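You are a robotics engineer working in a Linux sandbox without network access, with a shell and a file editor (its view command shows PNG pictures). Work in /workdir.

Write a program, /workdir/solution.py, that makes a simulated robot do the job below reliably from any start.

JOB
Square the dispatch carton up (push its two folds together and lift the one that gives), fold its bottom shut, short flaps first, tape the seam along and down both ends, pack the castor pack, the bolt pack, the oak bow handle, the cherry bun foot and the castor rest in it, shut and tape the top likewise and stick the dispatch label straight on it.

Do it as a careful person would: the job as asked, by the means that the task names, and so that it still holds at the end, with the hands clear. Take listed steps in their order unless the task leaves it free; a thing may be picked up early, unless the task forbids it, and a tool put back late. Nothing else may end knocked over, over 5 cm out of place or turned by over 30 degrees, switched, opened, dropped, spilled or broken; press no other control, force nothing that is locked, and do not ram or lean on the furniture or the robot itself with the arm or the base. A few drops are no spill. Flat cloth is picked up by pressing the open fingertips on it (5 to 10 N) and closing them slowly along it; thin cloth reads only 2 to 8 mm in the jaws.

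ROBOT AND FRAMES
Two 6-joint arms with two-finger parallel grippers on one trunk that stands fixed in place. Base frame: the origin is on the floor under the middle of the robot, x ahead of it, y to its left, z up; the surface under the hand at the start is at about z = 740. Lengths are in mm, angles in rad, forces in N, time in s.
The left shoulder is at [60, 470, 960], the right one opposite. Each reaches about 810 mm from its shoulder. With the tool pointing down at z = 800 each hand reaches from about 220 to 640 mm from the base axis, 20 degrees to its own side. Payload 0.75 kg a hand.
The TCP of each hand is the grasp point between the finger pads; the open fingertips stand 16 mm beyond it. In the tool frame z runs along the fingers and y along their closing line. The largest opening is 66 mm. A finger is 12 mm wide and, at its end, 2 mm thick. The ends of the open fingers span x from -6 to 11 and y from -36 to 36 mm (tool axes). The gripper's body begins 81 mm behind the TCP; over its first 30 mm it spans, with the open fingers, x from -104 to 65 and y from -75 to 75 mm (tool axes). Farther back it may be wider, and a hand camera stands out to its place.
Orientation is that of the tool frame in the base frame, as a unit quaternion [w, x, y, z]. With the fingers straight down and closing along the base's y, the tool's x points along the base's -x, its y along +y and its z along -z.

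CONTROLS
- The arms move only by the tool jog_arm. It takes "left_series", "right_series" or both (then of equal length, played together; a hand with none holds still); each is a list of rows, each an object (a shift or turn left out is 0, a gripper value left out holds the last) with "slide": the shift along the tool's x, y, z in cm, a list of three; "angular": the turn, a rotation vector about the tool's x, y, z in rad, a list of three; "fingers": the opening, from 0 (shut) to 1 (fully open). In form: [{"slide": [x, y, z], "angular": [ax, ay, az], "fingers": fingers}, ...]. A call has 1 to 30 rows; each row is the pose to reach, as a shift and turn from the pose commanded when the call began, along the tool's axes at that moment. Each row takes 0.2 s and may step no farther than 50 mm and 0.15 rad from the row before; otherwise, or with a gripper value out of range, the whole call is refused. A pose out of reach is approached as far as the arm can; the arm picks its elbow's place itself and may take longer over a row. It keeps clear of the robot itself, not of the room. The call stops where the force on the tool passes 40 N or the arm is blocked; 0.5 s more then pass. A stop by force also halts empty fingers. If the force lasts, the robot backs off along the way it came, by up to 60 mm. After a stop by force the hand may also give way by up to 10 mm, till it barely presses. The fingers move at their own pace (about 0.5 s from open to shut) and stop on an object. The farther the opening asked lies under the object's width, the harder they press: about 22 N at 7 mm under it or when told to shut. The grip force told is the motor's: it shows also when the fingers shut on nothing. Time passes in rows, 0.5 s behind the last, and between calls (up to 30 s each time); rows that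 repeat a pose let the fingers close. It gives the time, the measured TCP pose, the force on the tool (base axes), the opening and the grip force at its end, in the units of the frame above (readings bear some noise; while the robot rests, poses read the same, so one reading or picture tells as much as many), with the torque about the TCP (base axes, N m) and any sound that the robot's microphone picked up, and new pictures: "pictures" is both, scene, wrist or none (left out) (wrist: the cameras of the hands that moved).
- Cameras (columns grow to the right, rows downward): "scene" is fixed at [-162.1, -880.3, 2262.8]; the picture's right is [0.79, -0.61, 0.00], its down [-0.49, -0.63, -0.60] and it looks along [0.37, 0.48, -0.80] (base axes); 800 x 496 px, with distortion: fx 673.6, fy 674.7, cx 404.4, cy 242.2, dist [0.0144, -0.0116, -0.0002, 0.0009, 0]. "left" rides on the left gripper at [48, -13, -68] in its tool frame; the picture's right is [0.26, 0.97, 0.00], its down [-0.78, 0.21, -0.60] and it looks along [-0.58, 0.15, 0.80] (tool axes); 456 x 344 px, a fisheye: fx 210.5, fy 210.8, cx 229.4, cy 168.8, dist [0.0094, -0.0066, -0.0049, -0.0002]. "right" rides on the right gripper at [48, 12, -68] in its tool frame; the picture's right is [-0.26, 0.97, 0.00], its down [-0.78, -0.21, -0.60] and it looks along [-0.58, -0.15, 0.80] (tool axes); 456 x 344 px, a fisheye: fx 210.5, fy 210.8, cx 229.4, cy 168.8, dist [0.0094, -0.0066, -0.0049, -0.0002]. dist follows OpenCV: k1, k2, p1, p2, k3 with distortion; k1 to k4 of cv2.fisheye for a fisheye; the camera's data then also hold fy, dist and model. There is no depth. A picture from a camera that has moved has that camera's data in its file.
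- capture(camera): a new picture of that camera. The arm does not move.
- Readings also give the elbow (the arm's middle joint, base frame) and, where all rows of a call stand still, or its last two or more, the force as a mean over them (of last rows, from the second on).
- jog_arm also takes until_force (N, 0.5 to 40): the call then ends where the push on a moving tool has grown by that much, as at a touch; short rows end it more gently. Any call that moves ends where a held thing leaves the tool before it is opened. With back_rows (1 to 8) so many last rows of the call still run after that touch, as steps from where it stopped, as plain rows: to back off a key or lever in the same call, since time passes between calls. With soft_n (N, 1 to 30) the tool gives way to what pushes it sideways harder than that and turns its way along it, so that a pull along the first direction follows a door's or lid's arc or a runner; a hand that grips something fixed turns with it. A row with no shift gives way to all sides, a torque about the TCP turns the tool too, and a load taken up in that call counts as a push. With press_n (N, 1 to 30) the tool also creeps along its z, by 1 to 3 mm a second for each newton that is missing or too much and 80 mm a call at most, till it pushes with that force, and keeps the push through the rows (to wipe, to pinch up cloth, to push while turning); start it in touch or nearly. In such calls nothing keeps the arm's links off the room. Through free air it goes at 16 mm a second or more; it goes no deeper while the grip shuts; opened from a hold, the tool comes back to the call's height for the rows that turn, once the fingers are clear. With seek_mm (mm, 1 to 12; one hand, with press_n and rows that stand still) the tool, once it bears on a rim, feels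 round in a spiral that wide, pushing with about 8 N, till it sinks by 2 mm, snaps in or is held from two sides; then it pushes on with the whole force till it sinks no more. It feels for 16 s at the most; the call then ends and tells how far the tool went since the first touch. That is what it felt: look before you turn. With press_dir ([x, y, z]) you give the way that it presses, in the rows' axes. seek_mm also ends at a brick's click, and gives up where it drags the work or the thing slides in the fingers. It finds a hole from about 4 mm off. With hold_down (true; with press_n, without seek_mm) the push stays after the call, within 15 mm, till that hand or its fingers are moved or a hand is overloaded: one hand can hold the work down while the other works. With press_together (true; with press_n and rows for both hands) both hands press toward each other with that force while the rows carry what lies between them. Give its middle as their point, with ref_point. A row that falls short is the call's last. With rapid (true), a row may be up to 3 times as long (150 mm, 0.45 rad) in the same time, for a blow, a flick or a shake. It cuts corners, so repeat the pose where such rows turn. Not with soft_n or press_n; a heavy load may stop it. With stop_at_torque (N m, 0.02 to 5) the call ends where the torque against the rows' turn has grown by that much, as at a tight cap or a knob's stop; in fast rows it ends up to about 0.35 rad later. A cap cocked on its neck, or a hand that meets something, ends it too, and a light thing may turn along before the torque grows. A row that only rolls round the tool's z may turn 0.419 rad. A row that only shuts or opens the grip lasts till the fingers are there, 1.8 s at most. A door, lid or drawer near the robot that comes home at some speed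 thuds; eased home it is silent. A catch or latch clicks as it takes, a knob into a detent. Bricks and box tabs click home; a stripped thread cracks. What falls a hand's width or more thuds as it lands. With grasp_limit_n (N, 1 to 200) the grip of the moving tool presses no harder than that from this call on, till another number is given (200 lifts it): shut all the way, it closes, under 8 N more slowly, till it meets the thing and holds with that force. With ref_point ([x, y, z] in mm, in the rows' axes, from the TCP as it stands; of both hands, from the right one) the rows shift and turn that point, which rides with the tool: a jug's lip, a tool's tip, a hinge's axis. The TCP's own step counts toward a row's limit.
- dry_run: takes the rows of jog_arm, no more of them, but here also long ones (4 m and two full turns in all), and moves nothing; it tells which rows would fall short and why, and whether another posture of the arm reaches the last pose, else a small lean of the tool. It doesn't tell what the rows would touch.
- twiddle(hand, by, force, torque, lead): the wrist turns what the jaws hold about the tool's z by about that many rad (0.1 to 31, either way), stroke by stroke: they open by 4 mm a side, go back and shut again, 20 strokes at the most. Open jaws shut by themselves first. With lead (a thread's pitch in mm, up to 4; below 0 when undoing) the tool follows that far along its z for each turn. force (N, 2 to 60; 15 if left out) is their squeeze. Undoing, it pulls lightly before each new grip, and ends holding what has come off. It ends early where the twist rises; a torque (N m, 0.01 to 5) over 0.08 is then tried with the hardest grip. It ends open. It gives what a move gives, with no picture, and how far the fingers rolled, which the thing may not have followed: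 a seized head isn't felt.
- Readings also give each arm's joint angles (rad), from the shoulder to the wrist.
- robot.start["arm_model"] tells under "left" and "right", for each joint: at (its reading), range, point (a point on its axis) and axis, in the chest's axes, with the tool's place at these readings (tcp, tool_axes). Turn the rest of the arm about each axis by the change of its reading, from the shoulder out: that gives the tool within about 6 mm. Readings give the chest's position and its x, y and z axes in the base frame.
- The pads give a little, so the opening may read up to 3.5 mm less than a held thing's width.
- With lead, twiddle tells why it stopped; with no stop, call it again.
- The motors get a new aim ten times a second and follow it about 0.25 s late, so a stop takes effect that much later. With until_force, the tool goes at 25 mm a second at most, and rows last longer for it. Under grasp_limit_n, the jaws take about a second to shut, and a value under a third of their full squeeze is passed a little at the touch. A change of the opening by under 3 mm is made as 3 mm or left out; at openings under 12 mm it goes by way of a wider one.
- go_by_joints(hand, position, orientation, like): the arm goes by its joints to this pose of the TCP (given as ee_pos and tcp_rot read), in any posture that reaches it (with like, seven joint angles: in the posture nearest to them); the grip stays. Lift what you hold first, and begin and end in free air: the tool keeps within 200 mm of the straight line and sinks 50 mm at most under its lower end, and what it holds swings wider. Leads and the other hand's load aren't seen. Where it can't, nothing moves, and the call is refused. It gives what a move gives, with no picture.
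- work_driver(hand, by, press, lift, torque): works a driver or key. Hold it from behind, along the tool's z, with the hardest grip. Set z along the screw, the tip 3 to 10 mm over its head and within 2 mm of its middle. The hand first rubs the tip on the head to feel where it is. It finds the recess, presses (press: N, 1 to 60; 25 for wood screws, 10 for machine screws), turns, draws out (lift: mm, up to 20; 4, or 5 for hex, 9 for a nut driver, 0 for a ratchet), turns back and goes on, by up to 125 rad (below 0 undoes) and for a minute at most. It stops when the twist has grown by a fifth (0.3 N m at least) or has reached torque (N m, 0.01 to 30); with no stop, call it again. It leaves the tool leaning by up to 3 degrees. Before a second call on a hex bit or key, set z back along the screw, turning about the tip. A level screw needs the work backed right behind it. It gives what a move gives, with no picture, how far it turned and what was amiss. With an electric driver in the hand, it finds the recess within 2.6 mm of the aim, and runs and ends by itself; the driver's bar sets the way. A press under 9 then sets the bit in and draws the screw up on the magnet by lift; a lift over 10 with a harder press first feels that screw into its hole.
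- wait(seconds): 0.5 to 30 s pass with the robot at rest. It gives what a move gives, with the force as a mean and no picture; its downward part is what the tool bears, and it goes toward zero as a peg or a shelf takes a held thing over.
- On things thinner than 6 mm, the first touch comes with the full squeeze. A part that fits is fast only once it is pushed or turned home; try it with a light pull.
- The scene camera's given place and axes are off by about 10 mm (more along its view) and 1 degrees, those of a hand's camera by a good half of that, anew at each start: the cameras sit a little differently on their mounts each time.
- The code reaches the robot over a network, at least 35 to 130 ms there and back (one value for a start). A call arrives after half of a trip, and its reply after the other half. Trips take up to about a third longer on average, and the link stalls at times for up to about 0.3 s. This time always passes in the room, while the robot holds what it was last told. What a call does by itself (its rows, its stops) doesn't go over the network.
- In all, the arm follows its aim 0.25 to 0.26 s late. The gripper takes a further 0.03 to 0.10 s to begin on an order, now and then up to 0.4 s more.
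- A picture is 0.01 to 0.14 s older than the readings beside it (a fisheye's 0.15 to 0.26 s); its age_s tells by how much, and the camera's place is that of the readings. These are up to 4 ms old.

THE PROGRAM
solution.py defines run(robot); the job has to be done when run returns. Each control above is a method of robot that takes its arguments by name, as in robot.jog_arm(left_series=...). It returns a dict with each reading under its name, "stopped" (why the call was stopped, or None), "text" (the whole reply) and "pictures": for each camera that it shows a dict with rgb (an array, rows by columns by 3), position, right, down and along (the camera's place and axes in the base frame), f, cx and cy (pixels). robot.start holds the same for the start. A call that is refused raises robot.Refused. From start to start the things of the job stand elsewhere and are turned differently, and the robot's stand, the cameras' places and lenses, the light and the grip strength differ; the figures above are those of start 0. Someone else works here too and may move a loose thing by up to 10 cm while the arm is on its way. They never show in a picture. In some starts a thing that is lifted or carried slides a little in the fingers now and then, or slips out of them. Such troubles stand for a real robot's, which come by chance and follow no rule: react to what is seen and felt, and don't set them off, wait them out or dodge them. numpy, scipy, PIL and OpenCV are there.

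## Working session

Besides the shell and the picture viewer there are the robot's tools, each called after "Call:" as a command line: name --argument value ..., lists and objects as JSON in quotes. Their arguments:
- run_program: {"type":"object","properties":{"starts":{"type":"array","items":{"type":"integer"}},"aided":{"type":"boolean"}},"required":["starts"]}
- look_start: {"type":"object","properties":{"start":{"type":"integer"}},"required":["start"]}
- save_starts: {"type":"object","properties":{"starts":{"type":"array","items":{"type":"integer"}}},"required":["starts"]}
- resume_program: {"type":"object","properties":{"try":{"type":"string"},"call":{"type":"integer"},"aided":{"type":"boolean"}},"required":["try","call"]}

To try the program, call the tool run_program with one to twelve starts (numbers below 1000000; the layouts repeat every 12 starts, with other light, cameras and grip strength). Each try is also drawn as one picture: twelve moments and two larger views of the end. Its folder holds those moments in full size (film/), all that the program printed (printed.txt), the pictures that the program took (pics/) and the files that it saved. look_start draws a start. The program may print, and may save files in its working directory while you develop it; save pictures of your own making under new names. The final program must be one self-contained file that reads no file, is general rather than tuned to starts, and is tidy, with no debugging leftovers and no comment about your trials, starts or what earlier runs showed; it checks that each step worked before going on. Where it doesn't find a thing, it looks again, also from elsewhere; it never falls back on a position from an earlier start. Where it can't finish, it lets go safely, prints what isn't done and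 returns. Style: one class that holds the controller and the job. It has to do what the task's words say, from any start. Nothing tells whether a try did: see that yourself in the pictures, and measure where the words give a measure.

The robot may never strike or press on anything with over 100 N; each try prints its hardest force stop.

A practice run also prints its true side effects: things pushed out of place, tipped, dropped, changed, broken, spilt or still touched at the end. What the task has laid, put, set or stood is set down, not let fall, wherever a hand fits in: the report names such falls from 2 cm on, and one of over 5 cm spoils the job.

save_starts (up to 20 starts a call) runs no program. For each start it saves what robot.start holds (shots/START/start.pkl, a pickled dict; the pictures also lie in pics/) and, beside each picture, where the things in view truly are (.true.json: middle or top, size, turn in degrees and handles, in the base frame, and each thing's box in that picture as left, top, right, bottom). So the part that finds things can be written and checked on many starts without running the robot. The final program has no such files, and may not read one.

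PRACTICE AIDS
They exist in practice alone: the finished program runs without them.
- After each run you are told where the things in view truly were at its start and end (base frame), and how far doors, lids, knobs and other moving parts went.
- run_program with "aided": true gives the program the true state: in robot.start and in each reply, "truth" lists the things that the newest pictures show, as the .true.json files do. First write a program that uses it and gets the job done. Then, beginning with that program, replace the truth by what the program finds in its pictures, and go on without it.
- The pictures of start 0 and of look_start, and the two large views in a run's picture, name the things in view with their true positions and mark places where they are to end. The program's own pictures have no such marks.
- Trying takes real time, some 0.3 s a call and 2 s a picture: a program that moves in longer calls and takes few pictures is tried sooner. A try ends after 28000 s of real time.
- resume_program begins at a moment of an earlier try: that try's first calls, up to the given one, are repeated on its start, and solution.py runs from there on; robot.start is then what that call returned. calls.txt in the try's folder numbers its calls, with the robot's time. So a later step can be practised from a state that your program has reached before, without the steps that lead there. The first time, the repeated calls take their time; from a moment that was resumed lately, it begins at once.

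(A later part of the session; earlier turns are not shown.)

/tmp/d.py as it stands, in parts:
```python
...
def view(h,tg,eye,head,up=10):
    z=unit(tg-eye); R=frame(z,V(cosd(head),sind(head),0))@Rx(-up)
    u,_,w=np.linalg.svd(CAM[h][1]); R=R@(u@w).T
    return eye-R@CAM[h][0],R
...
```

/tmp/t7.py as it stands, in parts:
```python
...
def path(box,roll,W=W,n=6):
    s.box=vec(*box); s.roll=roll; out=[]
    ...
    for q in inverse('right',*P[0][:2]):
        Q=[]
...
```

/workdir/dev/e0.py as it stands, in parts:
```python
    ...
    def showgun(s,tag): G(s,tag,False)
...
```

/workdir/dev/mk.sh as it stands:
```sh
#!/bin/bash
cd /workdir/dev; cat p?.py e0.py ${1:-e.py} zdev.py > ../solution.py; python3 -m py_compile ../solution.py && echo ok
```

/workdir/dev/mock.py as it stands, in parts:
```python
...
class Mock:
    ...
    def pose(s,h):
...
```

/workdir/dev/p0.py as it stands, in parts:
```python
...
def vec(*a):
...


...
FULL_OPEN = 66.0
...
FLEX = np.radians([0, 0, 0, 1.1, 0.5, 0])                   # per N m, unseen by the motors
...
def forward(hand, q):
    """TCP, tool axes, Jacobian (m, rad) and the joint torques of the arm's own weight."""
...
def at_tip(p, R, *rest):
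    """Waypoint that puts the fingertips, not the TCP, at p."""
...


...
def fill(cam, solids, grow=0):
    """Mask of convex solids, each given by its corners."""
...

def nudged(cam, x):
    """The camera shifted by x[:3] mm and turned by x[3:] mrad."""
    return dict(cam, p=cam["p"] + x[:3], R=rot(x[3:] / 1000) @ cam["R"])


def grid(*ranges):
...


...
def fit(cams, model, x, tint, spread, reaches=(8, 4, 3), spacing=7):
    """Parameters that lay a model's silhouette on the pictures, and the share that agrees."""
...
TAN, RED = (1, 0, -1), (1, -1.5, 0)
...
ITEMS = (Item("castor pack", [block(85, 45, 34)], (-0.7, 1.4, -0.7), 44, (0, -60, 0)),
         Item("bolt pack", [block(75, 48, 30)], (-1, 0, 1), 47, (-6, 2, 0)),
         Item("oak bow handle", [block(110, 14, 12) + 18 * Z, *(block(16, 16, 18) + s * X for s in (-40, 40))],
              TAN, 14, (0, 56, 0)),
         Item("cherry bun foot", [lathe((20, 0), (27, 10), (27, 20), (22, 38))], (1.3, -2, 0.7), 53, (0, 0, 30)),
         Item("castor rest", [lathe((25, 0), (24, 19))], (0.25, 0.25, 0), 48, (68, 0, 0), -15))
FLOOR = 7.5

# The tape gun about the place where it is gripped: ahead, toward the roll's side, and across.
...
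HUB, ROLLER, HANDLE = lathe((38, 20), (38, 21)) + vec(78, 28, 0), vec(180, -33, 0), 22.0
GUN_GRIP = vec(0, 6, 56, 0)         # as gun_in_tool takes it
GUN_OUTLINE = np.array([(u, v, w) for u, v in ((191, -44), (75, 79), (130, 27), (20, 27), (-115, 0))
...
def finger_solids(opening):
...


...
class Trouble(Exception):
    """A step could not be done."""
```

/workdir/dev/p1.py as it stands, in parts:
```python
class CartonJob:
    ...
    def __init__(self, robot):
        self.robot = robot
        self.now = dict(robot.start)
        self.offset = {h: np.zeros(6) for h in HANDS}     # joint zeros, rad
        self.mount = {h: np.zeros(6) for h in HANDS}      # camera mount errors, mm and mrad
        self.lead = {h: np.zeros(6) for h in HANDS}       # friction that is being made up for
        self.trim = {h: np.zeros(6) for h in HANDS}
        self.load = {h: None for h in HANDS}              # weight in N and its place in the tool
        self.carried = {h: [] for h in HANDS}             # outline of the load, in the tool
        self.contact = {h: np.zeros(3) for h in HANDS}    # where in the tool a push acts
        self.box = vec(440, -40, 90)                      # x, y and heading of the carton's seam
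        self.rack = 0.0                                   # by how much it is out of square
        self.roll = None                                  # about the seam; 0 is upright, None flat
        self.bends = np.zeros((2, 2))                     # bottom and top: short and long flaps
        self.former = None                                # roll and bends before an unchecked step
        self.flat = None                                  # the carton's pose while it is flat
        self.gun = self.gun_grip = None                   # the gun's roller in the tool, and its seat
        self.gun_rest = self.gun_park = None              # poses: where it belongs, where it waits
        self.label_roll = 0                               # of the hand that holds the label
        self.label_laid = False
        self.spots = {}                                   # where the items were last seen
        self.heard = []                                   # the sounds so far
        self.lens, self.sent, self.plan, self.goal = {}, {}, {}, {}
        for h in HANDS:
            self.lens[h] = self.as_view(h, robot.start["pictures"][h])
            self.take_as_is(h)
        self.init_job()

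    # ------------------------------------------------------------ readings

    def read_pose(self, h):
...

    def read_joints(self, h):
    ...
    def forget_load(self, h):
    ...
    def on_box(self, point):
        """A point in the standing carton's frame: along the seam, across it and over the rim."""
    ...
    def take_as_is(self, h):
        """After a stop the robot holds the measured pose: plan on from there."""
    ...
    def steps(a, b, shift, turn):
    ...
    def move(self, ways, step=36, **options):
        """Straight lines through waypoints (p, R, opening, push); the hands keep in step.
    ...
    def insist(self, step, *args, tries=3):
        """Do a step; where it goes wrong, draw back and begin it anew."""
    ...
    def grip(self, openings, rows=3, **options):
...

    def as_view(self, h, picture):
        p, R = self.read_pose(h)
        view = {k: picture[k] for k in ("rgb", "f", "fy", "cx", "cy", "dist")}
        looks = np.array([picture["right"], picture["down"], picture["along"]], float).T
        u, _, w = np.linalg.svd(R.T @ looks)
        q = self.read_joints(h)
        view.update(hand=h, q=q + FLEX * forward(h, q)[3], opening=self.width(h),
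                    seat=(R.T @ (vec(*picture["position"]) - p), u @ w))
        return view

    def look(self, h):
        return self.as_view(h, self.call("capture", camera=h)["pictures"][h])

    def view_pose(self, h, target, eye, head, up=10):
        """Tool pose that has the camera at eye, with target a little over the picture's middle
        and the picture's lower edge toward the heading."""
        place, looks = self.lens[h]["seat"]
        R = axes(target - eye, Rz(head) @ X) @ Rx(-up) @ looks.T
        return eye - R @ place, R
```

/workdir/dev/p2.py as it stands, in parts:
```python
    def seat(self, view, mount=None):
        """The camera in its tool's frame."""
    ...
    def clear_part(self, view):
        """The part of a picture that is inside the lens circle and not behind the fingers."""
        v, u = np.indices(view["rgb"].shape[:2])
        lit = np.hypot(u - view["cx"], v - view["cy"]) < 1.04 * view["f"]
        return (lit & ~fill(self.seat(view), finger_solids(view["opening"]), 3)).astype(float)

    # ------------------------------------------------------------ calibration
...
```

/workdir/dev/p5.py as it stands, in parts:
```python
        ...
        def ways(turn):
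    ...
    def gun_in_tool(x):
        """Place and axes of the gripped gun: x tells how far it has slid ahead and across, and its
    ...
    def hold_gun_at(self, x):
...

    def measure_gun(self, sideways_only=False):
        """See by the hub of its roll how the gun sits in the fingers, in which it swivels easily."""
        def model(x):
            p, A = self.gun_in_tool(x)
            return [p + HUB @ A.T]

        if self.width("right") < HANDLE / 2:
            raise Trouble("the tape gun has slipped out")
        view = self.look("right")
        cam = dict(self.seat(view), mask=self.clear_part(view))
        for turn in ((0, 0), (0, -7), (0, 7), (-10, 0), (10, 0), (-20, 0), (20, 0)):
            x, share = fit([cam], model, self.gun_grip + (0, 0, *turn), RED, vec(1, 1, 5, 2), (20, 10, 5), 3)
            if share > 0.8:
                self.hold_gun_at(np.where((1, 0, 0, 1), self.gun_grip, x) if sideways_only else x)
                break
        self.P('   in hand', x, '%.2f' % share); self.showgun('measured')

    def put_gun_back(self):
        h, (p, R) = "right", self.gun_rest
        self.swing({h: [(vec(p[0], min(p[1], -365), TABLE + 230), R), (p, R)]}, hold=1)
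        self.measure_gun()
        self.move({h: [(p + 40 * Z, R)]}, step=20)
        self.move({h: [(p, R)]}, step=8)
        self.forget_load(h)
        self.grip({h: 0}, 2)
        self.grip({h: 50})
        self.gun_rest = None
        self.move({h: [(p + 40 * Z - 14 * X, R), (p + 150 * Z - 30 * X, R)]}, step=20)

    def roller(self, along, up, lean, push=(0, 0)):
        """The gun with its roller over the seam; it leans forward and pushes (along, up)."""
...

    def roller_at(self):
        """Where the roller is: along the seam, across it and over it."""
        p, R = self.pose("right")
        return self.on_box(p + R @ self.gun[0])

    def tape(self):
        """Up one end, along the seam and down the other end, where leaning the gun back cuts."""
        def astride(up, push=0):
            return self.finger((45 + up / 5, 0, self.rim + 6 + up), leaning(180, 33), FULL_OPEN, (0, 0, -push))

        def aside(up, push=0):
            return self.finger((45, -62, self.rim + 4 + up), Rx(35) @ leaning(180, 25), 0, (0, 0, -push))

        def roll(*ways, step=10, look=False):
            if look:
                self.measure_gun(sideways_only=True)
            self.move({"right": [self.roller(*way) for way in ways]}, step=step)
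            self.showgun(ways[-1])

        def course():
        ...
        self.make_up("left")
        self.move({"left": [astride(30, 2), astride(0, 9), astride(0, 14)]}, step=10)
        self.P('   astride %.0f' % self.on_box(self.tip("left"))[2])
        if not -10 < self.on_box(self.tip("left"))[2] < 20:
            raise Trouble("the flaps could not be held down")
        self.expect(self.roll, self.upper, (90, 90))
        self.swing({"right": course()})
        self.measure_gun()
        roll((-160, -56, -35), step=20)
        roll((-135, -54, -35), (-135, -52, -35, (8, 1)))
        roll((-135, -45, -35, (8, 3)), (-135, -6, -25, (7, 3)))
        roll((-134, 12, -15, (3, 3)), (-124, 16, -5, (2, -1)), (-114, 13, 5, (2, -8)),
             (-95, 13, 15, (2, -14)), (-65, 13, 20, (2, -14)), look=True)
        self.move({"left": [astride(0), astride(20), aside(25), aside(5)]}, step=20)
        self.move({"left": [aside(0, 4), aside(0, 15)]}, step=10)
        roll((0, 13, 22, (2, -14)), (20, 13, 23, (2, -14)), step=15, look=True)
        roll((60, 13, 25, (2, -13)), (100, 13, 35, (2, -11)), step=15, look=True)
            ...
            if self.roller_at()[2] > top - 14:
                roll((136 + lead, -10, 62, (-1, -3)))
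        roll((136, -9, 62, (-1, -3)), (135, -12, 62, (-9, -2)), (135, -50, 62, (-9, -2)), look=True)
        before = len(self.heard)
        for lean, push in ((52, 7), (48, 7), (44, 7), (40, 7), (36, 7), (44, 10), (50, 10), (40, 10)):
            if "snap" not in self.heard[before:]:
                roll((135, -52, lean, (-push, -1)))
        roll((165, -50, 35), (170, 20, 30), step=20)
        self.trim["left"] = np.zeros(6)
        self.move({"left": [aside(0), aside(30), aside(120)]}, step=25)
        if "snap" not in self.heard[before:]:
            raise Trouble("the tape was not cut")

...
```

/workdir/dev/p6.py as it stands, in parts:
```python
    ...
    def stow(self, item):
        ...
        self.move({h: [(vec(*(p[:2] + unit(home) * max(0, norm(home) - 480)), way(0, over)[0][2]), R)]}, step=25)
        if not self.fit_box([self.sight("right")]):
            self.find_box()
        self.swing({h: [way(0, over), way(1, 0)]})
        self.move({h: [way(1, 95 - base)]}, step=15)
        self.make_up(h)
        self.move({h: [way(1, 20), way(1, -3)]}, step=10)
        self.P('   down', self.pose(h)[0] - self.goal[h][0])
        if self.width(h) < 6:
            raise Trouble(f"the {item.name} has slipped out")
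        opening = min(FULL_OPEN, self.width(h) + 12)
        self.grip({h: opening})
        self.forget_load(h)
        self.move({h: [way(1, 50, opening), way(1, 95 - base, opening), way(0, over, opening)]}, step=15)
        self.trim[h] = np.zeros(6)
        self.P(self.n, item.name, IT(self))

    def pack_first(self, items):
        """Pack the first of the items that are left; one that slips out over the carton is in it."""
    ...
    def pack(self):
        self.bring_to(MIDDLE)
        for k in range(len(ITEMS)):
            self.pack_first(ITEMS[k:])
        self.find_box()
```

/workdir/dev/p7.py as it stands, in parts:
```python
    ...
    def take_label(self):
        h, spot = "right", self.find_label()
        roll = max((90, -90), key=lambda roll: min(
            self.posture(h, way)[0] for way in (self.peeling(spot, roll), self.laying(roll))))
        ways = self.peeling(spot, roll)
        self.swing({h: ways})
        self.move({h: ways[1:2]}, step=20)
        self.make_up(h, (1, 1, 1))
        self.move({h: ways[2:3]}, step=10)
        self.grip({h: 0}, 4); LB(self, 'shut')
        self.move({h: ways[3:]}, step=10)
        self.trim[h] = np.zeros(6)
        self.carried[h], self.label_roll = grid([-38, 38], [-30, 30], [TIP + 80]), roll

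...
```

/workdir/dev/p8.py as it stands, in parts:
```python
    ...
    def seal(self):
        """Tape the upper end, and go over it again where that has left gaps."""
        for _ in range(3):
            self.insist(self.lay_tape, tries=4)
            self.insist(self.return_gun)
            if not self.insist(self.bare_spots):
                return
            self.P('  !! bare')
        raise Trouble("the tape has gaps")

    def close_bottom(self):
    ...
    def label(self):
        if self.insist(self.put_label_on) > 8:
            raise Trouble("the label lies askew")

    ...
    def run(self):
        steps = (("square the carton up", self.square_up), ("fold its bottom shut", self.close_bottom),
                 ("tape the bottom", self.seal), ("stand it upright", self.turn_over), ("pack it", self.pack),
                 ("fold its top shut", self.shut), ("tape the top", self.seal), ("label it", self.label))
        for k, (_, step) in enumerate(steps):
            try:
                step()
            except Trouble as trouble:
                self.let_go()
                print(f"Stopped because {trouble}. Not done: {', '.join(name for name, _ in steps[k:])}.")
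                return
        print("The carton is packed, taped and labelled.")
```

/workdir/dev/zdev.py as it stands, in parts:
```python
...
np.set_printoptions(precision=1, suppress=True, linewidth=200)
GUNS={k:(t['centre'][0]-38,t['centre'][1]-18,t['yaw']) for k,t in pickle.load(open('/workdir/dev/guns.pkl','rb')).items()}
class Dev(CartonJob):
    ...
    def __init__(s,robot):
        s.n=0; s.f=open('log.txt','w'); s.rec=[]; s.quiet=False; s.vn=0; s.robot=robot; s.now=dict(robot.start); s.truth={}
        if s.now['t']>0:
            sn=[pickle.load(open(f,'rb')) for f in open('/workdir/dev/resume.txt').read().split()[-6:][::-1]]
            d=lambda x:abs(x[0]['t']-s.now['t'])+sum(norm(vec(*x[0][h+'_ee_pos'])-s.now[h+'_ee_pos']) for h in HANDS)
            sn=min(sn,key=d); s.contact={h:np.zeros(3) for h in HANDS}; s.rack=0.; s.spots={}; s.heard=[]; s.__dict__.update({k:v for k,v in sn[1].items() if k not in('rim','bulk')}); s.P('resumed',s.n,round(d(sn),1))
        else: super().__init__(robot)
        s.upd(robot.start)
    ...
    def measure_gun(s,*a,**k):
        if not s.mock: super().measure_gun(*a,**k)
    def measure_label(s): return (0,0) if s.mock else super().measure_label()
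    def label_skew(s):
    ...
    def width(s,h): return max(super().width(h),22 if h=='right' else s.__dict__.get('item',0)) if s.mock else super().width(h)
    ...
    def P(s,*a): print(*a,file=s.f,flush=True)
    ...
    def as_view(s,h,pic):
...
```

```bash
cd /workdir; python3 - <<'E'
import sys; sys.path.insert(0,'/workdir/dev'); from ed import *
sub('p0','''GUN_GRIP = vec(0, 6, 56, 0) ''','''STOCK = np.vstack([grid([-60, 15 - a], [b - 10, 10 - b], [c - 17, 17 - c]) for a, b, c in 5 - 5 * np.eye(3)])
GUN_GRIP = vec(0, 6, 56, 0) ''')
cut('p5','    def measure_gun(self','    def put_gun_back','''    def measure_gun(self, pressed=False):
        """See by its handle and the hub of its roll how the gun sits in the fingers, in which it slides
        and swivels; tells where on the carton the roller is. While pressed it also rocks in the pads."""
        def model(x):
            p, A = self.gun_in_tool(x)
            return [p + HUB @ A.T, p + STOCK @ A.T]

        if self.width("right") < HANDLE / 2:
            raise Trouble("the tape gun has slipped out")
        cam, x, best = self.seat(self.look("right")), self.gun_grip, 0.6
        cam["mask"] = lens_circle(cam) * (np.indices(cam["rgb"].shape[:2])[0] < cam["cy"] + 40)
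        for guess in ((0, 0, 0, 0), (0, 0, 0, 7), (0, 0, 0, -7), (0, 0, -10, 0), (0, 0, 10, 0), (12, 0, 0, 0),
                      (0, 0, -20, 0), (0, 0, 20, 0)):
            seen, share = fit([cam], model, self.gun_grip + guess, RED, vec(1, 0.5, 5, 2), (16, 8, 4), 3)
            if share > best:
                x, best = seen, share
            if best > 0.85:
                break
        self.hold_gun_at(np.r_[x[:3], self.gun_grip[3]] if pressed else x)
        (p, R), (place, A) = self.pose("right"), self.gun_in_tool(x)
        self.P('   in hand', x, '%.2f' % best, self.on_box(p + R @ (place + A @ ROLLER))); self.showgun('measured')
        return self.on_box(p + R @ (place + A @ ROLLER))

''')
cut('p5','    def roller_at(self','    def tape(self','')
sub('p5','''        def roll(*ways, step=10, look=False):
            if look:
                self.measure_gun(sideways_only=True)
            self.move({"right": [self.roller(*way) for way in ways]}, step=step)
            self.showgun(ways[-1])
''','''        def roll(*ways, step=10, look=True):
            self.move({"right": [self.roller(*way) for way in ways]}, step=step)
            if not look: self.showgun(ways[-1])
            return look and self.measure_gun(pressed=True)
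''')
cut('p5','        roll((-160, -56, -35), step=20)','        self.trim["left"] = np.zeros(6)','''        roll((-160, -56, -35), step=20, look=False)
        roll((-135, -54, -35), (-135, -52, -35, (8, 1)), look=False)
        roll((-135, -45, -35, (8, 3)), (-135, -6, -25, (7, 3)))
        roll((-134, 12, -15, (3, 3)), look=False)
        for up in (17, 22, 27, 32):
            if roll((-124, up, -5, (2, 0)))[2] > 8:
                break
        if roll((-114, 13, 5, (2, -8)), (-95, 13, 15, (2, -14)), (-65, 13, 20, (2, -14)))[0] < -110:
            raise Trouble("the roller has caught on the carton's edge")
        self.move({"left": [astride(0), astride(20), aside(25), aside(5)]}, step=20)
        self.move({"left": [aside(0, 4), aside(0, 15)]}, step=10)
        roll((0, 13, 22, (2, -14)), (20, 13, 23, (2, -14)), step=15)
        roll((60, 13, 25, (2, -13)), (100, 13, 35, (2, -11)), step=15)
        roll((114, 13, 48, (2, -7)), (126, 12, 56, (2, -5)), (135, 4, 62, (1, -4)), look=False)
        for lead in (0, 8, 16, 24, 32):
            if roll((136 + lead, -9, 62, (-1, -3)))[2] < -5:
                break
        roll((135, -12, 62, (-9, -2)), (135, -50, 62, (-9, -2)), look=False)
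        before = len(self.heard)
        for lean, push in ((52, 7), (48, 7), (44, 7), (40, 7), (36, 7), (44, 10), (50, 10), (40, 10)):
            if "snap" not in self.heard[before:]:
                roll((135, -52, lean, (-push, -1)), look=False)
        roll((165, -50, 35), (170, 20, 30), step=20, look=False)
''')
sub('p2','''        v, u = np.indices(view["rgb"].shape[:2])
        lit = np.hypot(u - view["cx"], v - view["cy"]) < 1.04 * view["f"]
        return (lit & ~fill(self.seat(view), finger_solids(view["opening"]), 3)).astype(float)
''','''        return lens_circle(view) * ~fill(self.seat(view), finger_solids(view["opening"]), 3)
''')
sub('p0','''def nudged(cam, x):''','''def lens_circle(cam):
    v, u = np.indices(cam["rgb"].shape[:2])
    return (np.hypot(u - cam["cx"], v - cam["cy"]) < 1.04 * cam["f"]).astype(float)


def nudged(cam, x):''')
# constant seat
cut('p1','    def as_view(self','    def look(self','''    def as_view(self, h, picture):
        q = self.read_joints(h)
        return dict({k: picture[k] for k in ("rgb", "f", "fy", "cx", "cy", "dist")},
                    hand=h, q=q + FLEX * forward(h, q)[3], opening=self.width(h), seat=self.lens[h])

''')
sub('p1','''            self.lens[h] = self.as_view(h, robot.start["pictures"][h])
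''','''            (p, R), picture = self.read_pose(h), robot.start["pictures"][h]
            u, _, w = np.linalg.svd(R.T @ vec(picture["right"], picture["down"], picture["along"]).T)
            self.lens[h] = R.T @ (vec(*picture["position"]) - p), u @ w
''')
sub('p1','self.lens[h]["seat"]','self.lens[h]')
sub('p1','''                    self.take_as_is(h)
                raise Trouble(f"a move ended early''','''                    self.take_as_is(h)
                    if f"({h} hand): the held thing left" in reply["text"]:
                        self.forget_load(h)
                raise Trouble(f"a move ended early''')
sub('p6','''            self.grip({h: 0}, 4)
        self.move({h: [at_tip(tip + back, R, None''','''            self.grip({h: 0}, 6, grasp_limit_n=GENTLE)
        self.move({h: [at_tip(tip + back, R, None''')
sub('p6','''        self.grip({h: 0}, 4)
        self.P('   grip %.1f' % self.width(h),''','''        self.grip({h: 0}, 6, grasp_limit_n=GENTLE)
        self.P('   grip %.1f' % self.width(h), self.now['left_finger_force'],''')
sub('p6','''        if self.width(h) < 6:
            raise Trouble(f"the {item.name} has slipped out")''','''        if self.width(h) < item.grip - 8:
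            raise Trouble(f"the {item.name} has slipped out")''')
sub('p6','''                if self.width(h) < 6:
                    self.forget_load(h)''','''                if self.width(h) < item.grip - 8:
                    self.forget_load(h)''')
sub('p6','''            self.pack_first(ITEMS[k:])
''','''            self.pack_first(ITEMS[k:])
        self.grip({"left": FULL_OPEN}, 1, grasp_limit_n=200)
''')
sub('p0','''FLOOR = 7.5
''','''FLOOR, GENTLE = 7.5, 8              # the carton's inner floor, and a grip that lets nothing shoot out
''')
E
grep -n 'lens\|def vec' -A1 dev/p0.py dev/p[2-8].py dev/mock.py dev/zdev.py | grep -v '^--' | cut -c1-160; cat dev/p7.py; cat dev/mall
```

```text
dev/p0.py:14:def vec(*a):
dev/p0.py-15-    return np.array(a, float)
dev/p0.py:157:    """Pixels of points in a fisheye picture; cam holds the lens, the place p and the axes R."""
dev/p0.py-158-    c = (np.asarray(points, float) - cam["p"]) @ cam["R"]
dev/p0.py:212:def lens_circle(cam):
dev/p0.py-213-    v, u = np.indices(cam["rgb"].shape[:2])
dev/p2.py:14:        """The part of a picture that is inside the lens circle and not behind the fingers."""
dev/p2.py:15:        return lens_circle(view) * ~fill(self.seat(view), finger_solids(view["opening"]), 3)
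dev/p2.py-16-
dev/p5.py:86:        cam["mask"] = lens_circle(cam) * (np.indices(cam["rgb"].shape[:2])[0] < cam["cy"] + 40)
dev/p5.py-87-        for guess in ((0, 0, 0, 0), (0, 0, 0, 7), (0, 0, 0, -7), (0, 0, -10, 0), (0, 0, 10, 0), (12, 0, 0, 0),

    # ------------------------------------------------------------ the label

    def find_label(self):
        spot = self.find_thing("label", label_solids, WHITE, ((540, -500), (660, -460), (420, -530), (560, -390)))
        eye = vec(min(spot[0] - 70, 620), spot[1], 1010)
        cams = self.peek(vec(*spot[:2], LABEL_HEIGHT), {"right": eye}, 18)
        closer, share = self.locate(cams, label_solids, spot, WHITE, 30, 0)
        self.P('   near', closer, share)
        return closer if share > 0.65 else spot

    @staticmethod
    def peeling(spot, roll):
        """The way to pinch the end of the label that sticks out of its feeder, and to peel it off."""
        ahead, R = Rz(spot[2]) @ X, leaning(spot[2], np.interp(spot[0], (430, 450), (51, 62)), roll)
        tip = vec(*spot[:2], LABEL_HEIGHT) - (LABEL[0] / 2 - PINCH) * ahead
        return [at_tip(tip + along * ahead + up * Z, R, opening) for along, up, opening in (
            (-32, 70, 36), (-25, 7, 36), (0, 4, 36), (4, 16, 0), (50, 85, 0), (50, 150, 0))]

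    def laying(self, roll, aside=0, skew=0):
        """The way to lay the label down from its free end on, and to draw the fingers off it."""
        R = Ry(32) @ Rz(-skew) @ Ry(-32) @ leaning(0, 58, roll)
        return [self.finger((along, LABEL_ACROSS - aside, self.rim + up), R, opening)
                for along, up, opening in ((-12, 100, 0), (-12, 68, 0), (-25, 51, 0), (-35, 32, 0),
                                           (-41, 11, 0), (-43, 11, 9), (-85, 16, 9), (-100, 70, 9))]

    def measure_label(self):
        """By how far the label over the carton hangs aside and askew in the right hand's fingers."""
        def model(x):
            return [block(*LABEL, 0.5) @ (S @ Ry(43) @ Rz(x[2])).T + vec(*x[:2], middle[2])]

        S, cams = Rz(self.box[2]), [self.sight("left")]
        middle = self.tip("right") + S @ vec(30, 0, -27)
        x = search(cams, model, np.r_[middle[:2], 0], WHITE, 24, range(-24, 25, 4))
        x, share = fit(cams, model, x, WHITE, vec(10, 10, 10), (12, 6, 3), 4)
        self.P('   hangs', S[:2, :2].T @ (x[:2] - middle[:2]), '%.1f q%.2f' % (x[2], share))
        if share < 0.3:
            self.forget_load("right")
            raise Trouble("the label is not in the fingers")
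        return (x[:2] - middle[:2]) @ S[:2, 1] - (LABEL[0] / 2 - PINCH) * sind(x[2]), x[2]

    def take_label(self):
        h, spot = "right", self.find_label()
        roll = max((90, -90), key=lambda roll: min(
            self.posture(h, way)[0] for way in (self.peeling(spot, roll), self.laying(roll))))
        ways = self.peeling(spot, roll)
        self.swing({h: ways})
        self.move({h: ways[1:2]}, step=20)
        self.make_up(h, (1, 1, 1))
        self.move({h: ways[2:3]}, step=10)
        self.grip({h: 0}, 4); LB(self, 'shut')
        self.move({h: ways[3:]}, step=10)
        self.trim[h] = np.zeros(6)
        self.carried[h], self.label_roll = grid([-38, 38], [-30, 30], [TIP + 80]), roll

    def dab(self, along, up=0, push=0, opening=0):
        return self.finger((along, LABEL_ACROSS, self.rim + 5 + up), leaning(180, 36), opening, (0, 0, -push))

    def dabs(self, spots, opening):
        return [self.dab(along, *way, opening) for along in spots for way in ((12, 0), (0, 0), (0, 8), (0, 0), (12, 0))]

    def lay_label(self):
        """The left hand presses the free end down and holds it while the right one lets go."""
        dab = self.dab
        self.swing({"right": self.laying(self.label_roll), "left": [dab(100, 105, 0, FULL_OPEN), dab(30), dab(-45)]},
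                   hold=1)
        self.make_up("right", (1, 1, 1)); LB(self, 'over')
        ways = self.laying(self.label_roll, *self.measure_label())
        self.move({"right": ways[1:5]}, step=10); LB(self, 'lay')
        self.move({"left": [dab(40, 25)]}, step=20)
        self.make_up("left")
        self.move({"left": self.dabs((45, 25), 0) + [dab(5, 15), dab(5), dab(5, 0, 8)]}, step=12); LB(self, 'pressed')
        self.label_laid = True
        self.forget_load("right")
        self.grip({"right": 9})
        self.move({"right": ways[5:]}, step=10); LB(self, 'off')
        self.move({"left": [dab(5), dab(5, 30)]}, step=12)

    def rub_label(self):
        ways = self.dabs((-15, -32, -48), 0) + self.dabs((-48, -24, 0, 24, 48), 54) + [self.dab(60, 90, 0, 54)]
        self.swing({"left": [self.dab(5, 30), self.dab(-48), self.dab(48)]})
        self.move({"left": ways}, step=12); LB(self, 'wiped')
        self.trim = {h: np.zeros(6) for h in HANDS}

    def label_skew(self):
        """By how many degrees the label on the carton lies askew."""
        def model(x):
            return lying([block(*LABEL, 0.5)], x, TABLE + self.rim + BOARD)

        self.find_box()
        place = self.finger((0, LABEL_ACROSS, self.rim), DOWN)[0] - TIP * Z
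        cams = self.peek(place, {"left": place + vec(-20, 60, 210)})
        x = search(cams, model, np.r_[place[:2], self.box[2]], WHITE, 60, range(-40, 41, 8))
        x, share = fit(cams, model, x, WHITE, vec(20, 20, 10), (8, 4, 3), 5)
        self.P('   label', self.on_box(np.r_[x[:2], 0]), x[2] - self.box[2], share)
        if share < 0.5:
            self.label_laid = False
            raise Trouble("the label is not on the carton")
        return abs(x[2] - self.box[2])
#!/bin/bash
cd /workdir; for k in ${@:-0 1 2 3 4 5 6 7 8 9 10 11}; do echo -n "$k "; python3 dev/mock.py $k | tail -1; done
```

```bash
cd /workdir; python3 - <<'E'
import sys; sys.path.insert(0,'/workdir/dev'); from ed import *
s=open('dev/zdev.py').read()
s=s.replace("        if not s.mock: super().measure_gun(*a,**k)\n","        if not s.mock: return super().measure_gun(*a,**k)\n        p,R=s.pose('right'); return s.on_box(p+R@s.gun[0])\n")
open('dev/zdev.py','w').write(s)
sub('p8','''        raise Trouble("the tape has gaps")
''','''        self.flaws.append(f"the tape on the {('bottom', 'top')[self.upper]} has gaps")
''')
sub('p8','''        if self.insist(self.put_label_on) > 8:
            raise Trouble("the label lies askew")''','''        if self.insist(self.put_label_on) > 8:
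            self.flaws.append("the label lies askew")''')
sub('p8','''                print(f"Stopped because {trouble}. Not done: {', '.join(name for name, _ in steps[k:])}.")
                return
        print("The carton is packed, taped and labelled.")''','''                self.flaws.append(f"stopped because {trouble}; still to do: {', '.join(s for s, _ in steps[k:])}")
                break
        print(f"Not done: {'; '.join(self.flaws)}." if self.flaws else "The carton is packed, taped and labelled.")''')
sub('p1','''        self.heard = []                                   # the sounds so far
''','''        self.heard = []                                   # the sounds so far
        self.flaws = []                                   # what has not been done properly
''')
E
sed -i "s/Stopped\\\\|is packed/Not done\\\\|is packed/" dev/sum; sed -i 's/s.heard=\[\]; s.__dict__/s.heard=[]; s.flaws=[]; s.__dict__/' dev/zdev.py; sh dev/mk.sh; dev/mall 0 7 11 2>&1 | tail; cat dev/p3.py dev/p4.py
```

```text
ok
0 real 14 s, sim 653 s
7 real 14 s, sim 645 s
11 real 13 s, sim 651 s

    # ------------------------------------------------------------ squaring up

    def at_fold(self, y, z, lean, push=(0, 0), opening=0):
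        """The right-hand fingertip on the line along which the flat carton is pushed."""
        C = Rz(self.flat[2])
        tip = vec(-25, y + opening / 2 * cosd(lean), z + opening / 2 * sind(lean))
        return at_tip(vec(*self.flat[:2], TABLE) + C @ tip, C @ Rx(lean) @ DOWN, opening, C @ vec(0, *push))

    def on_line(self, h):
        return (Rz(-self.flat[2]) @ (self.tip(h) - vec(*self.flat[:2], TABLE)))[1:]

    def look_for_flat(self, angles):
        for back, high in ((110, 1100), (60, 1060), (150, 1140)):
            middle = vec(*self.flat[:2], TABLE) - 60 * Rz(self.flat[2]) @ Y
            eyes = {h: vec(middle[0] - back, middle[1] + 190 * SIDE[h], high) for h in HANDS}
            cams = self.peek(middle, eyes)
            flat, share = max((self.locate(cams, flat_solids, np.r_[self.flat[:3], angle], TAN, 120, 24)
                               for angle in angles), key=lambda found: found[1])
            self.P('   flat', flat, share)
            if share > 0.65:
                self.flat = flat
                return
        raise Trouble("the carton was not found")

    def make_room(self):
        """Rake the flat carton's right end nearer where the tape roll is in the right hand's way,
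        or where that arm would be too soft to push."""
        h, roll = "right", gun_solids(self.find_gun())[0].mean(0)
        for _ in range(3):
            C, origin = Rz(self.flat[2]), vec(*self.flat[:2], TABLE)
            x, y, _ = C.T @ (roll - origin)
            far = max((82 - x) * (np.hypot(x + 25, min(0, y + 365)) < 66),
                      55 * (self.give(h, self.at_fold(-290, 8, 20), C @ Y) > 3))
            self.P('   roll', x, y, far)
            if not far:
                return
            R = leaning(self.flat[2] + 10, 22)
            ways = [at_tip(origin + C @ vec(along, -245, up), R, 0, (0, 0, -push)) for along, up, push in (
                (160, 110, 0), (160, 20, 0), (160, 2, 0), (155, 2, 2), (160 - far, 2, 2), (170 - far, 8, 0),
                (170 - far, 110, 0))]
            self.swing({h: ways})
            self.move({h: ways[1:]}, step=15)
            self.look_for_flat([2])

    def brace(self):
        """Set the left fingertip down behind the left fold, after easing aside what lies there."""
        at, high = self.at_fold, 100 + WIDTH * sind(self.flat[3])
        for _ in range(3):
            self.swing({"left": [at(135, 100, -8), at(128, 0, -30)], "right": [at(-303, high, 20)]}, hold=1)
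            flat, share = self.locate([self.sight(h) for h in HANDS], flat_solids, self.flat, TAN, 30, 0)
            self.P('   hover', flat - self.flat, share)
            if share > 0.3 and norm(flat[:2] - self.flat[:2]) < 14:
                break
            self.look_for_flat([self.flat[3]])
        if self.flat[3] < 8:
            self.move({"left": [at(112, 50, 12), at(112, 16, 12), at(138, 14, 12), at(142, 6, 12), at(172, 6, 12)],
                       "right": [at(-301, 20, 20)]}, step=20)
        self.move({"left": [at(134, 8, -14)]}, step=20)
        self.move({"left": [at(130, 4, -20), at(128, 2, -30), at(128, 0, -30, (0, -4))]}, step=8)
        if self.on_line("left")[1] > 6:
            raise Trouble("the left fingertip did not come down on the table")

    def break_folds(self, force, height):
        """Push the two folds together and lift the right one."""
        at = self.at_fold
        self.move({"right": [at(-300, 4, 20), at(-300, 2, 20), at(-300, 0, 20, (0, -4))]}, step=8)
        stop, low = self.on_line("left"), self.on_line("right")[1] + height
        self.P('   table', self.on_line("left"), self.on_line("right"))
        self.move({"left": [at(*stop, -30, (0, -0.7 * force))], "right": [at(-300, low, 20)]}, step=10)
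        fold = stop[0] - 413
        left, right = (min(share * force, 60 / self.give(h, self.goal[h], Rz(self.flat[2]) @ Y))
                       for h, share in zip(HANDS, (0.8, 1)))
        self.move({"left": [at(*stop, -30, (-left, -0.7 * force))],
                   "right": [at(fold, low, 20), at(fold, low, 20, (right, 0)),
                             at(fold + 2, 25, 16, (right, 1)), at(fold + 5, 45, 2, (right, 1))]}, step=8)
        self.show('lift'); self.P('   ', self.on_line("left"), self.on_line("right"))
        if self.on_line("left")[0] - self.on_line("right")[0] < 390 or self.on_line("right")[1] < 30:
            raise Trouble("the folds did not give")
        self.flat[:2] += Rz(self.flat[2])[:2, 1] * (self.on_line("left")[0] - 123)

        def raised(angle, push, lean):
            return at(-125 - WIDTH * cosd(angle), 7 + WIDTH * sind(angle), lean, (push, 0))

        self.move({"left": [at(123, stop[1], -30, (-8, -9))],
                   "right": [raised(25, 11, 15), raised(40, 9, 25)]}, step=15)
        self.show('40'); self.P('   ', self.on_line("left"), self.on_line("right"))
        if not 360 < self.on_line("left")[0] - self.on_line("right")[0] < 388:
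            raise Trouble("the fold did not come up")
        self.move({"left": [at(123, stop[1], -30, (-6, -8))], "right": [raised(55, 3, 30)]}, step=15)
        self.move({"left": [at(123, stop[1], -30, (-2, -4))],
                   "right": [raised(40, 2, 25), raised(20, 0, 15), at(-305, 70, 12), at(-305, 100, 12)]}, step=20)
        self.flat[3] = 15

    def bend_folds(self):
        """Hook the raised fold and take it over the top and well past square, for it springs back."""
        at, lean, first = self.at_fold, 12, self.flat[3] - 3
        low = self.on_line("left")[1]

        def hook(angle, push=(0, 0), slid=0, up=0, back=0):
            angle = max(angle, first)
            tipped = np.interp(angle, [110, 160], [lean, 0])
            hang = FULL_OPEN * sind(tipped)
            y = -LENGTH / 2 - WIDTH * cosd(angle) - BOARD * min(1, 1 / np.tan(np.radians(angle / 2)))
            y += hang * (np.tan(np.radians(tipped)) - np.tan(np.radians(max(0, angle - 90))))
            return at(y + slid - back, 7 + WIDTH * sind(angle) - hang + up, tipped, push, FULL_OPEN)

        shift = max(range(0, -171, -10), key=lambda slid: -abs(self.flat[1] + slid + 70) / 1000 + min(
            self.posture("left", [at(123 + slid, 0, -42)])[0], self.posture("right", [hook(133, slid=slid)])[0]))
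        self.move({"right": [hook(0, up=60, back=15), hook(0, back=15), hook(0)]}, step=20)
        self.move({"left": [at(123, low, -30, (-6, -6))],
                   "right": [hook(13, (8, 0)), hook(20, (8, 0)), hook(40, (7, 0)), hook(55, (6, -1))]}, step=15)
        self.show('hook55')
        self.move({"left": [at(123, low + 4, -30, (-4, 0))], "right": [hook(58, (4, -3))]}, step=8)
        slides = [(62, 0.4 * shift), (70, 0.8 * shift), (80, 0.95 * shift), (90, shift)]
        self.move({"left": [at(123 + slid, low + 4, -30 if angle < 75 else -42, (-4, 0)) for angle, slid in slides],
                   "right": [hook(angle, (4, -3), slid) for angle, slid in slides]}, step=15)
        self.move({"right": [hook(90, (2, -8), shift)]}, step=15)
        self.show('90')
        self.move({"left": [at(150 + shift, 30, -42), at(210 + shift, 100, -42), at(200, 150, -30)]})
        self.move({"right": [hook(angle, (0, -5), shift) for angle in np.linspace(90, 133, 6)]}, step=20)
        self.show('133')
        self.call("wait", seconds=15)
        self.move({"right": [hook(angle, (0, -2), shift) for angle in (125, 115, 105, 97)]
                   + [hook(95, slid=shift, up=40, back=15), hook(95, slid=shift - 60, up=70)]}, step=25)
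        self.flat[:2] += Rz(self.flat[2])[:2, 1] * shift

    def square_up(self):
        self.flat = np.r_[self.calibrate(), 2]
        self.make_room()
        for force, height in ((20, 8), (23, 6), (23, 10), (21, 7), (23, 8)):
            try:
                self.brace()
                if self.flat[3] < 8:
                    self.break_folds(force, height)
                self.bend_folds()
                self.box, self.roll = self.flat[:3] + (0, 0, 90), 90
                self.find_box()
                if abs(self.rack) < 12:
                    return
            except Trouble as trouble:
                self.P('  !!', trouble)
                self.draw_back()
            self.roll = None
            self.look_for_flat((2, 16, 45, 75))
        raise Trouble("the carton did not stay square")

    # ------------------------------------------------------------ carrying the carton

    def both(self, *ways, **options):
        """Move through waypoints that are each given for the same hands."""
        return self.move({h: [w[h] for w in ways] for h in ways[0]}, **options)

    def carry(self, stages, spot, tilt, opening, force=7):
        """Press both hands on the end walls, at a spot (across, up), and take the carton through
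        stages (middle, heading, roll about the seam, push downward)."""
        def hand(h, spin, stage, force=0, out=0, up=0):
            middle, head, roll, down = stage
            a, b, c = (Rz(head) @ Rx(roll)).T
            inward = -SIDE[h] * a
            R = axes(inward * cosd(tilt) + c * sind(tilt), spin * np.cross(c, inward))
            if not opening:
                R = Rz(min(0, 110 - head)) @ R
            tip = middle - inward * (LENGTH / 2 + 3 + out) + spot[0] * b + spot[1] * c + up * Z
            return at_tip(tip, R, opening, force * inward - down * Z)

        def route(h, spin):
            return [hand(h, spin, stages[0], out=35, up=50)] + [hand(h, spin, stage) for stage in stages]

        def merit(h, spin):
            lowest = min((p + HAND_OUTLINE @ R.T)[:, 2].min() for p, R, *_ in route(h, spin))
            return self.posture(h, route(h, spin))[0] + min(0, lowest - TABLE - 55) / 100

        def hands(stage, **how):
            return {h: hand(h, spins[h], stage, **how) for h in HANDS}

        spins = {h: max((1, -1), key=lambda spin: merit(h, spin)) for h in HANDS}
        self.swing({h: route(h, spins[h]) for h in HANDS})
        self.both(hands(stages[0], out=20))
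        self.both(hands(stages[0]), hands(stages[0], force=force), step=10)
        if (abs(norm((self.tip("left") - self.tip("right"))[:2]) - LENGTH - 2 * BOARD) > 16
                or max(self.pose(h)[0][2] - self.goal[h][0][2] for h in HANDS) > 20):
            raise Trouble("the hands did not meet the carton's ends")
        if stages[-1][2] != self.roll:
            self.expect(stages[-1][2] % 360)
        self.both(*[hands(stage, force=force) for stage in stages[1:-1]], step=25)
        self.both(hands(stages[-1], force=force), step=8)
        self.box = vec(*stages[-1][0][:2], stages[-1][1])
        self.both(hands(stages[-1]), hands(stages[-1], out=15), hands(stages[-1], out=30, up=40), step=15)

    def blend(self, place, k, height):
        """Middle and heading of the carton a part of the way to another place."""
        x, y, head = self.box + k * (place - self.box)
        return vec(x, y, TABLE + height), head

    def tumble(self):
        """Tip the carton a quarter turn away from the robot, over an edge that stays on the
        table, and bring it back to MIDDLE."""
        start = self.roll
        edge, spot, tilt = {90: (vec(0, -88, REACH), (52, 0), 8), 180: (vec(0, 88, REACH), (-52, 0), 8),
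                            270: (vec(0, 88, -53), (-52, 42), -14)}[start]
        pivot = vec(440, MIDDLE[1], TABLE)
        arc = [(pivot - Rz(90) @ Rx(roll) @ edge, 90, roll) for roll in range(start, start + 91, 10)]
        before, after = arc[0][0][2] - TABLE, arc[-1][0][2] - TABLE
        stages = [(*self.blend(vec(*arc[0][0][:2], 90), k, before + up), start, 0)
                  for k, up in ((0, 0), (0, 8), (0.5, 8), (1, 8))]
        stages += [(*stage, 1.5) for stage in arc]
        stages += [(vec(x, MIDDLE[1], TABLE + after + up), 90, start + 90, 0)
                   for x, up in ((arc[-1][0][0], 6), (MIDDLE[0], 6), (MIDDLE[0], 0))]
        self.carry(stages, spot, tilt, 44)
        self.find_box()

    def turn_to(self, roll):
        for _ in range(6):
            if self.roll == roll:
                return
            self.insist(self.tumble)
        raise Trouble("the carton could not be turned over")

    def shift(self, place):
        """Slide the standing carton to another place."""
        spot, tilt = (-22, 8) if self.roll else (38, -14)
        stages = [(*self.blend(place, k, CENTRE_HEIGHT[self.roll] + up), self.roll, 0)
                  for k, up in ((0, 0), (0, 8), (0.33, 8), (0.67, 8), (1, 8), (1, 0))]
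        self.carry(stages, (0, spot), tilt, 0)
        self.find_box()

    def is_at(self, place, slack=20):
        return norm(self.box[:2] - place[:2]) < slack and abs(self.box[2] - place[2]) < slack / 2.5

    def bring_to(self, place):
        for _ in range(4):
            if self.is_at(place):
                return
            self.insist(self.shift, place)
        raise Trouble("the carton could not be moved")

    # ------------------------------------------------------------ flaps

    def finger(self, point, R, opening=0, push=(0, 0, 0)):
        """Fingertips at a point of the standing carton's frame (along, across, up)."""
        S = Rz(self.box[2])
        return at_tip(vec(*self.box[:2], TABLE) + S @ vec(*point), S @ R, opening, S @ vec(*push))

    def fold_short_flaps(self):
        """Take both short flaps well past level, so that they spring back to it."""
        def at(angle, out=0, up=0, force=1):
            radius = np.interp(angle, [0, 90], [60, 48])
            along = LENGTH / 2 - radius * sind(angle) + 6 * cosd(angle) + out
            high = self.rim - 4 + radius * cosd(angle) + 6 * sind(angle) + up
            push = force * min(3.5, angle / 14)
            lean = np.interp(angle, [0, 90, 140, 160], [42, 32, 15, 3])
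            return {h: self.finger((SIDE[h] * along, 0, high), leaning(90 + 90 * SIDE[h], lean, -135 * SIDE[h]), 0,
                                   (-SIDE[h] * push * cosd(angle), 0, -push * sind(angle))) for h in HANDS}

        self.bring_to(MIDDLE)
        ways = [at(0, 35)] + [at(angle) for angle in range(0, 161, 10)]
        self.swing({h: [w[h] for w in ways] for h in HANDS})
        self.both(*ways[1:], step=15)
        self.call("wait", seconds=6)
        depth = max(self.on_box(self.tip(h))[2] for h in HANDS)
        self.show('140 depth %.0f' % depth)
        self.both(at(115, force=0.5), at(90, 0, 10, 0), at(90, 20, 35, 0), at(90, 90, 110, 0), step=25)
        self.bends[self.upper, 0] = 89
        if not self.find_box() or depth > -25:
            raise Trouble("the short flaps were not creased")

    def fold_long_flaps(self):
        """The right hand holds the carton by one long flap while the left creases the other, and
        the left holds it down while the right creases its own."""
        def at(h, inward, up, angle=0, push=0):
            R = leaning(-90, 35, 90) if h == "right" else Rx(18) @ leaning(180, 30)
            return self.finger((SIDE[h] * 18, SIDE[h] * (inward - WIDTH / 2), self.rim + up), R, 0,
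                               push * vec(0, SIDE[h] * cosd(angle), -sind(angle)))

        def hold(up, opening):
            return self.finger((-25, WIDTH / 2 + 2, self.rim + 58 + up), leaning(0, 0, 180), opening)

        def crease(h):
            for way in ((8, 66, 10, 3), (28, 64, 27, 3.7), (45, 53, 45, 3.7), (57, 38, 60, 3.7), (61, 22, 75, 4)):
                self.move({h: [at(h, *way)]}, step=15)
                self.make_up(h)
            self.move({h: [at(h, 60, 6, 90, 5), at(h, 60, 5, 90, 11)]}, step=10)
            self.show('flat %.0f' % self.on_box(self.tip(h))[2])
            if not -12 < self.on_box(self.tip(h))[2] < 16:
                raise Trouble("a long flap did not come down flat")

        self.bring_to(BENCH)
        self.swing({"left": [at("left", -30, 125), at("left", 60, 5)], "right": [hold(70, 50), at("right", 60, 5)]})
        self.move({"left": [at("left", -25, 66)], "right": [hold(0, 50)]})
        self.grip({"right": 0}, 4)
        self.expect(self.roll, self.upper, (89, 52))
        crease("left")
        self.move({"right": [hold(0, 30)] * 2 + [hold(45, 30), at("right", -35, 110), at("right", -25, 66)]})
        crease("right")
        self.call("wait", seconds=3)
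        self.trim = {h: np.zeros(6) for h in HANDS}
        self.move({h: [at(h, 55, 10, 90, 3), at(h, 35, 45), at(h, 0, 110)] for h in HANDS}, step=20)
        if not self.find_box():
            raise Trouble("the long flaps were not creased")
```

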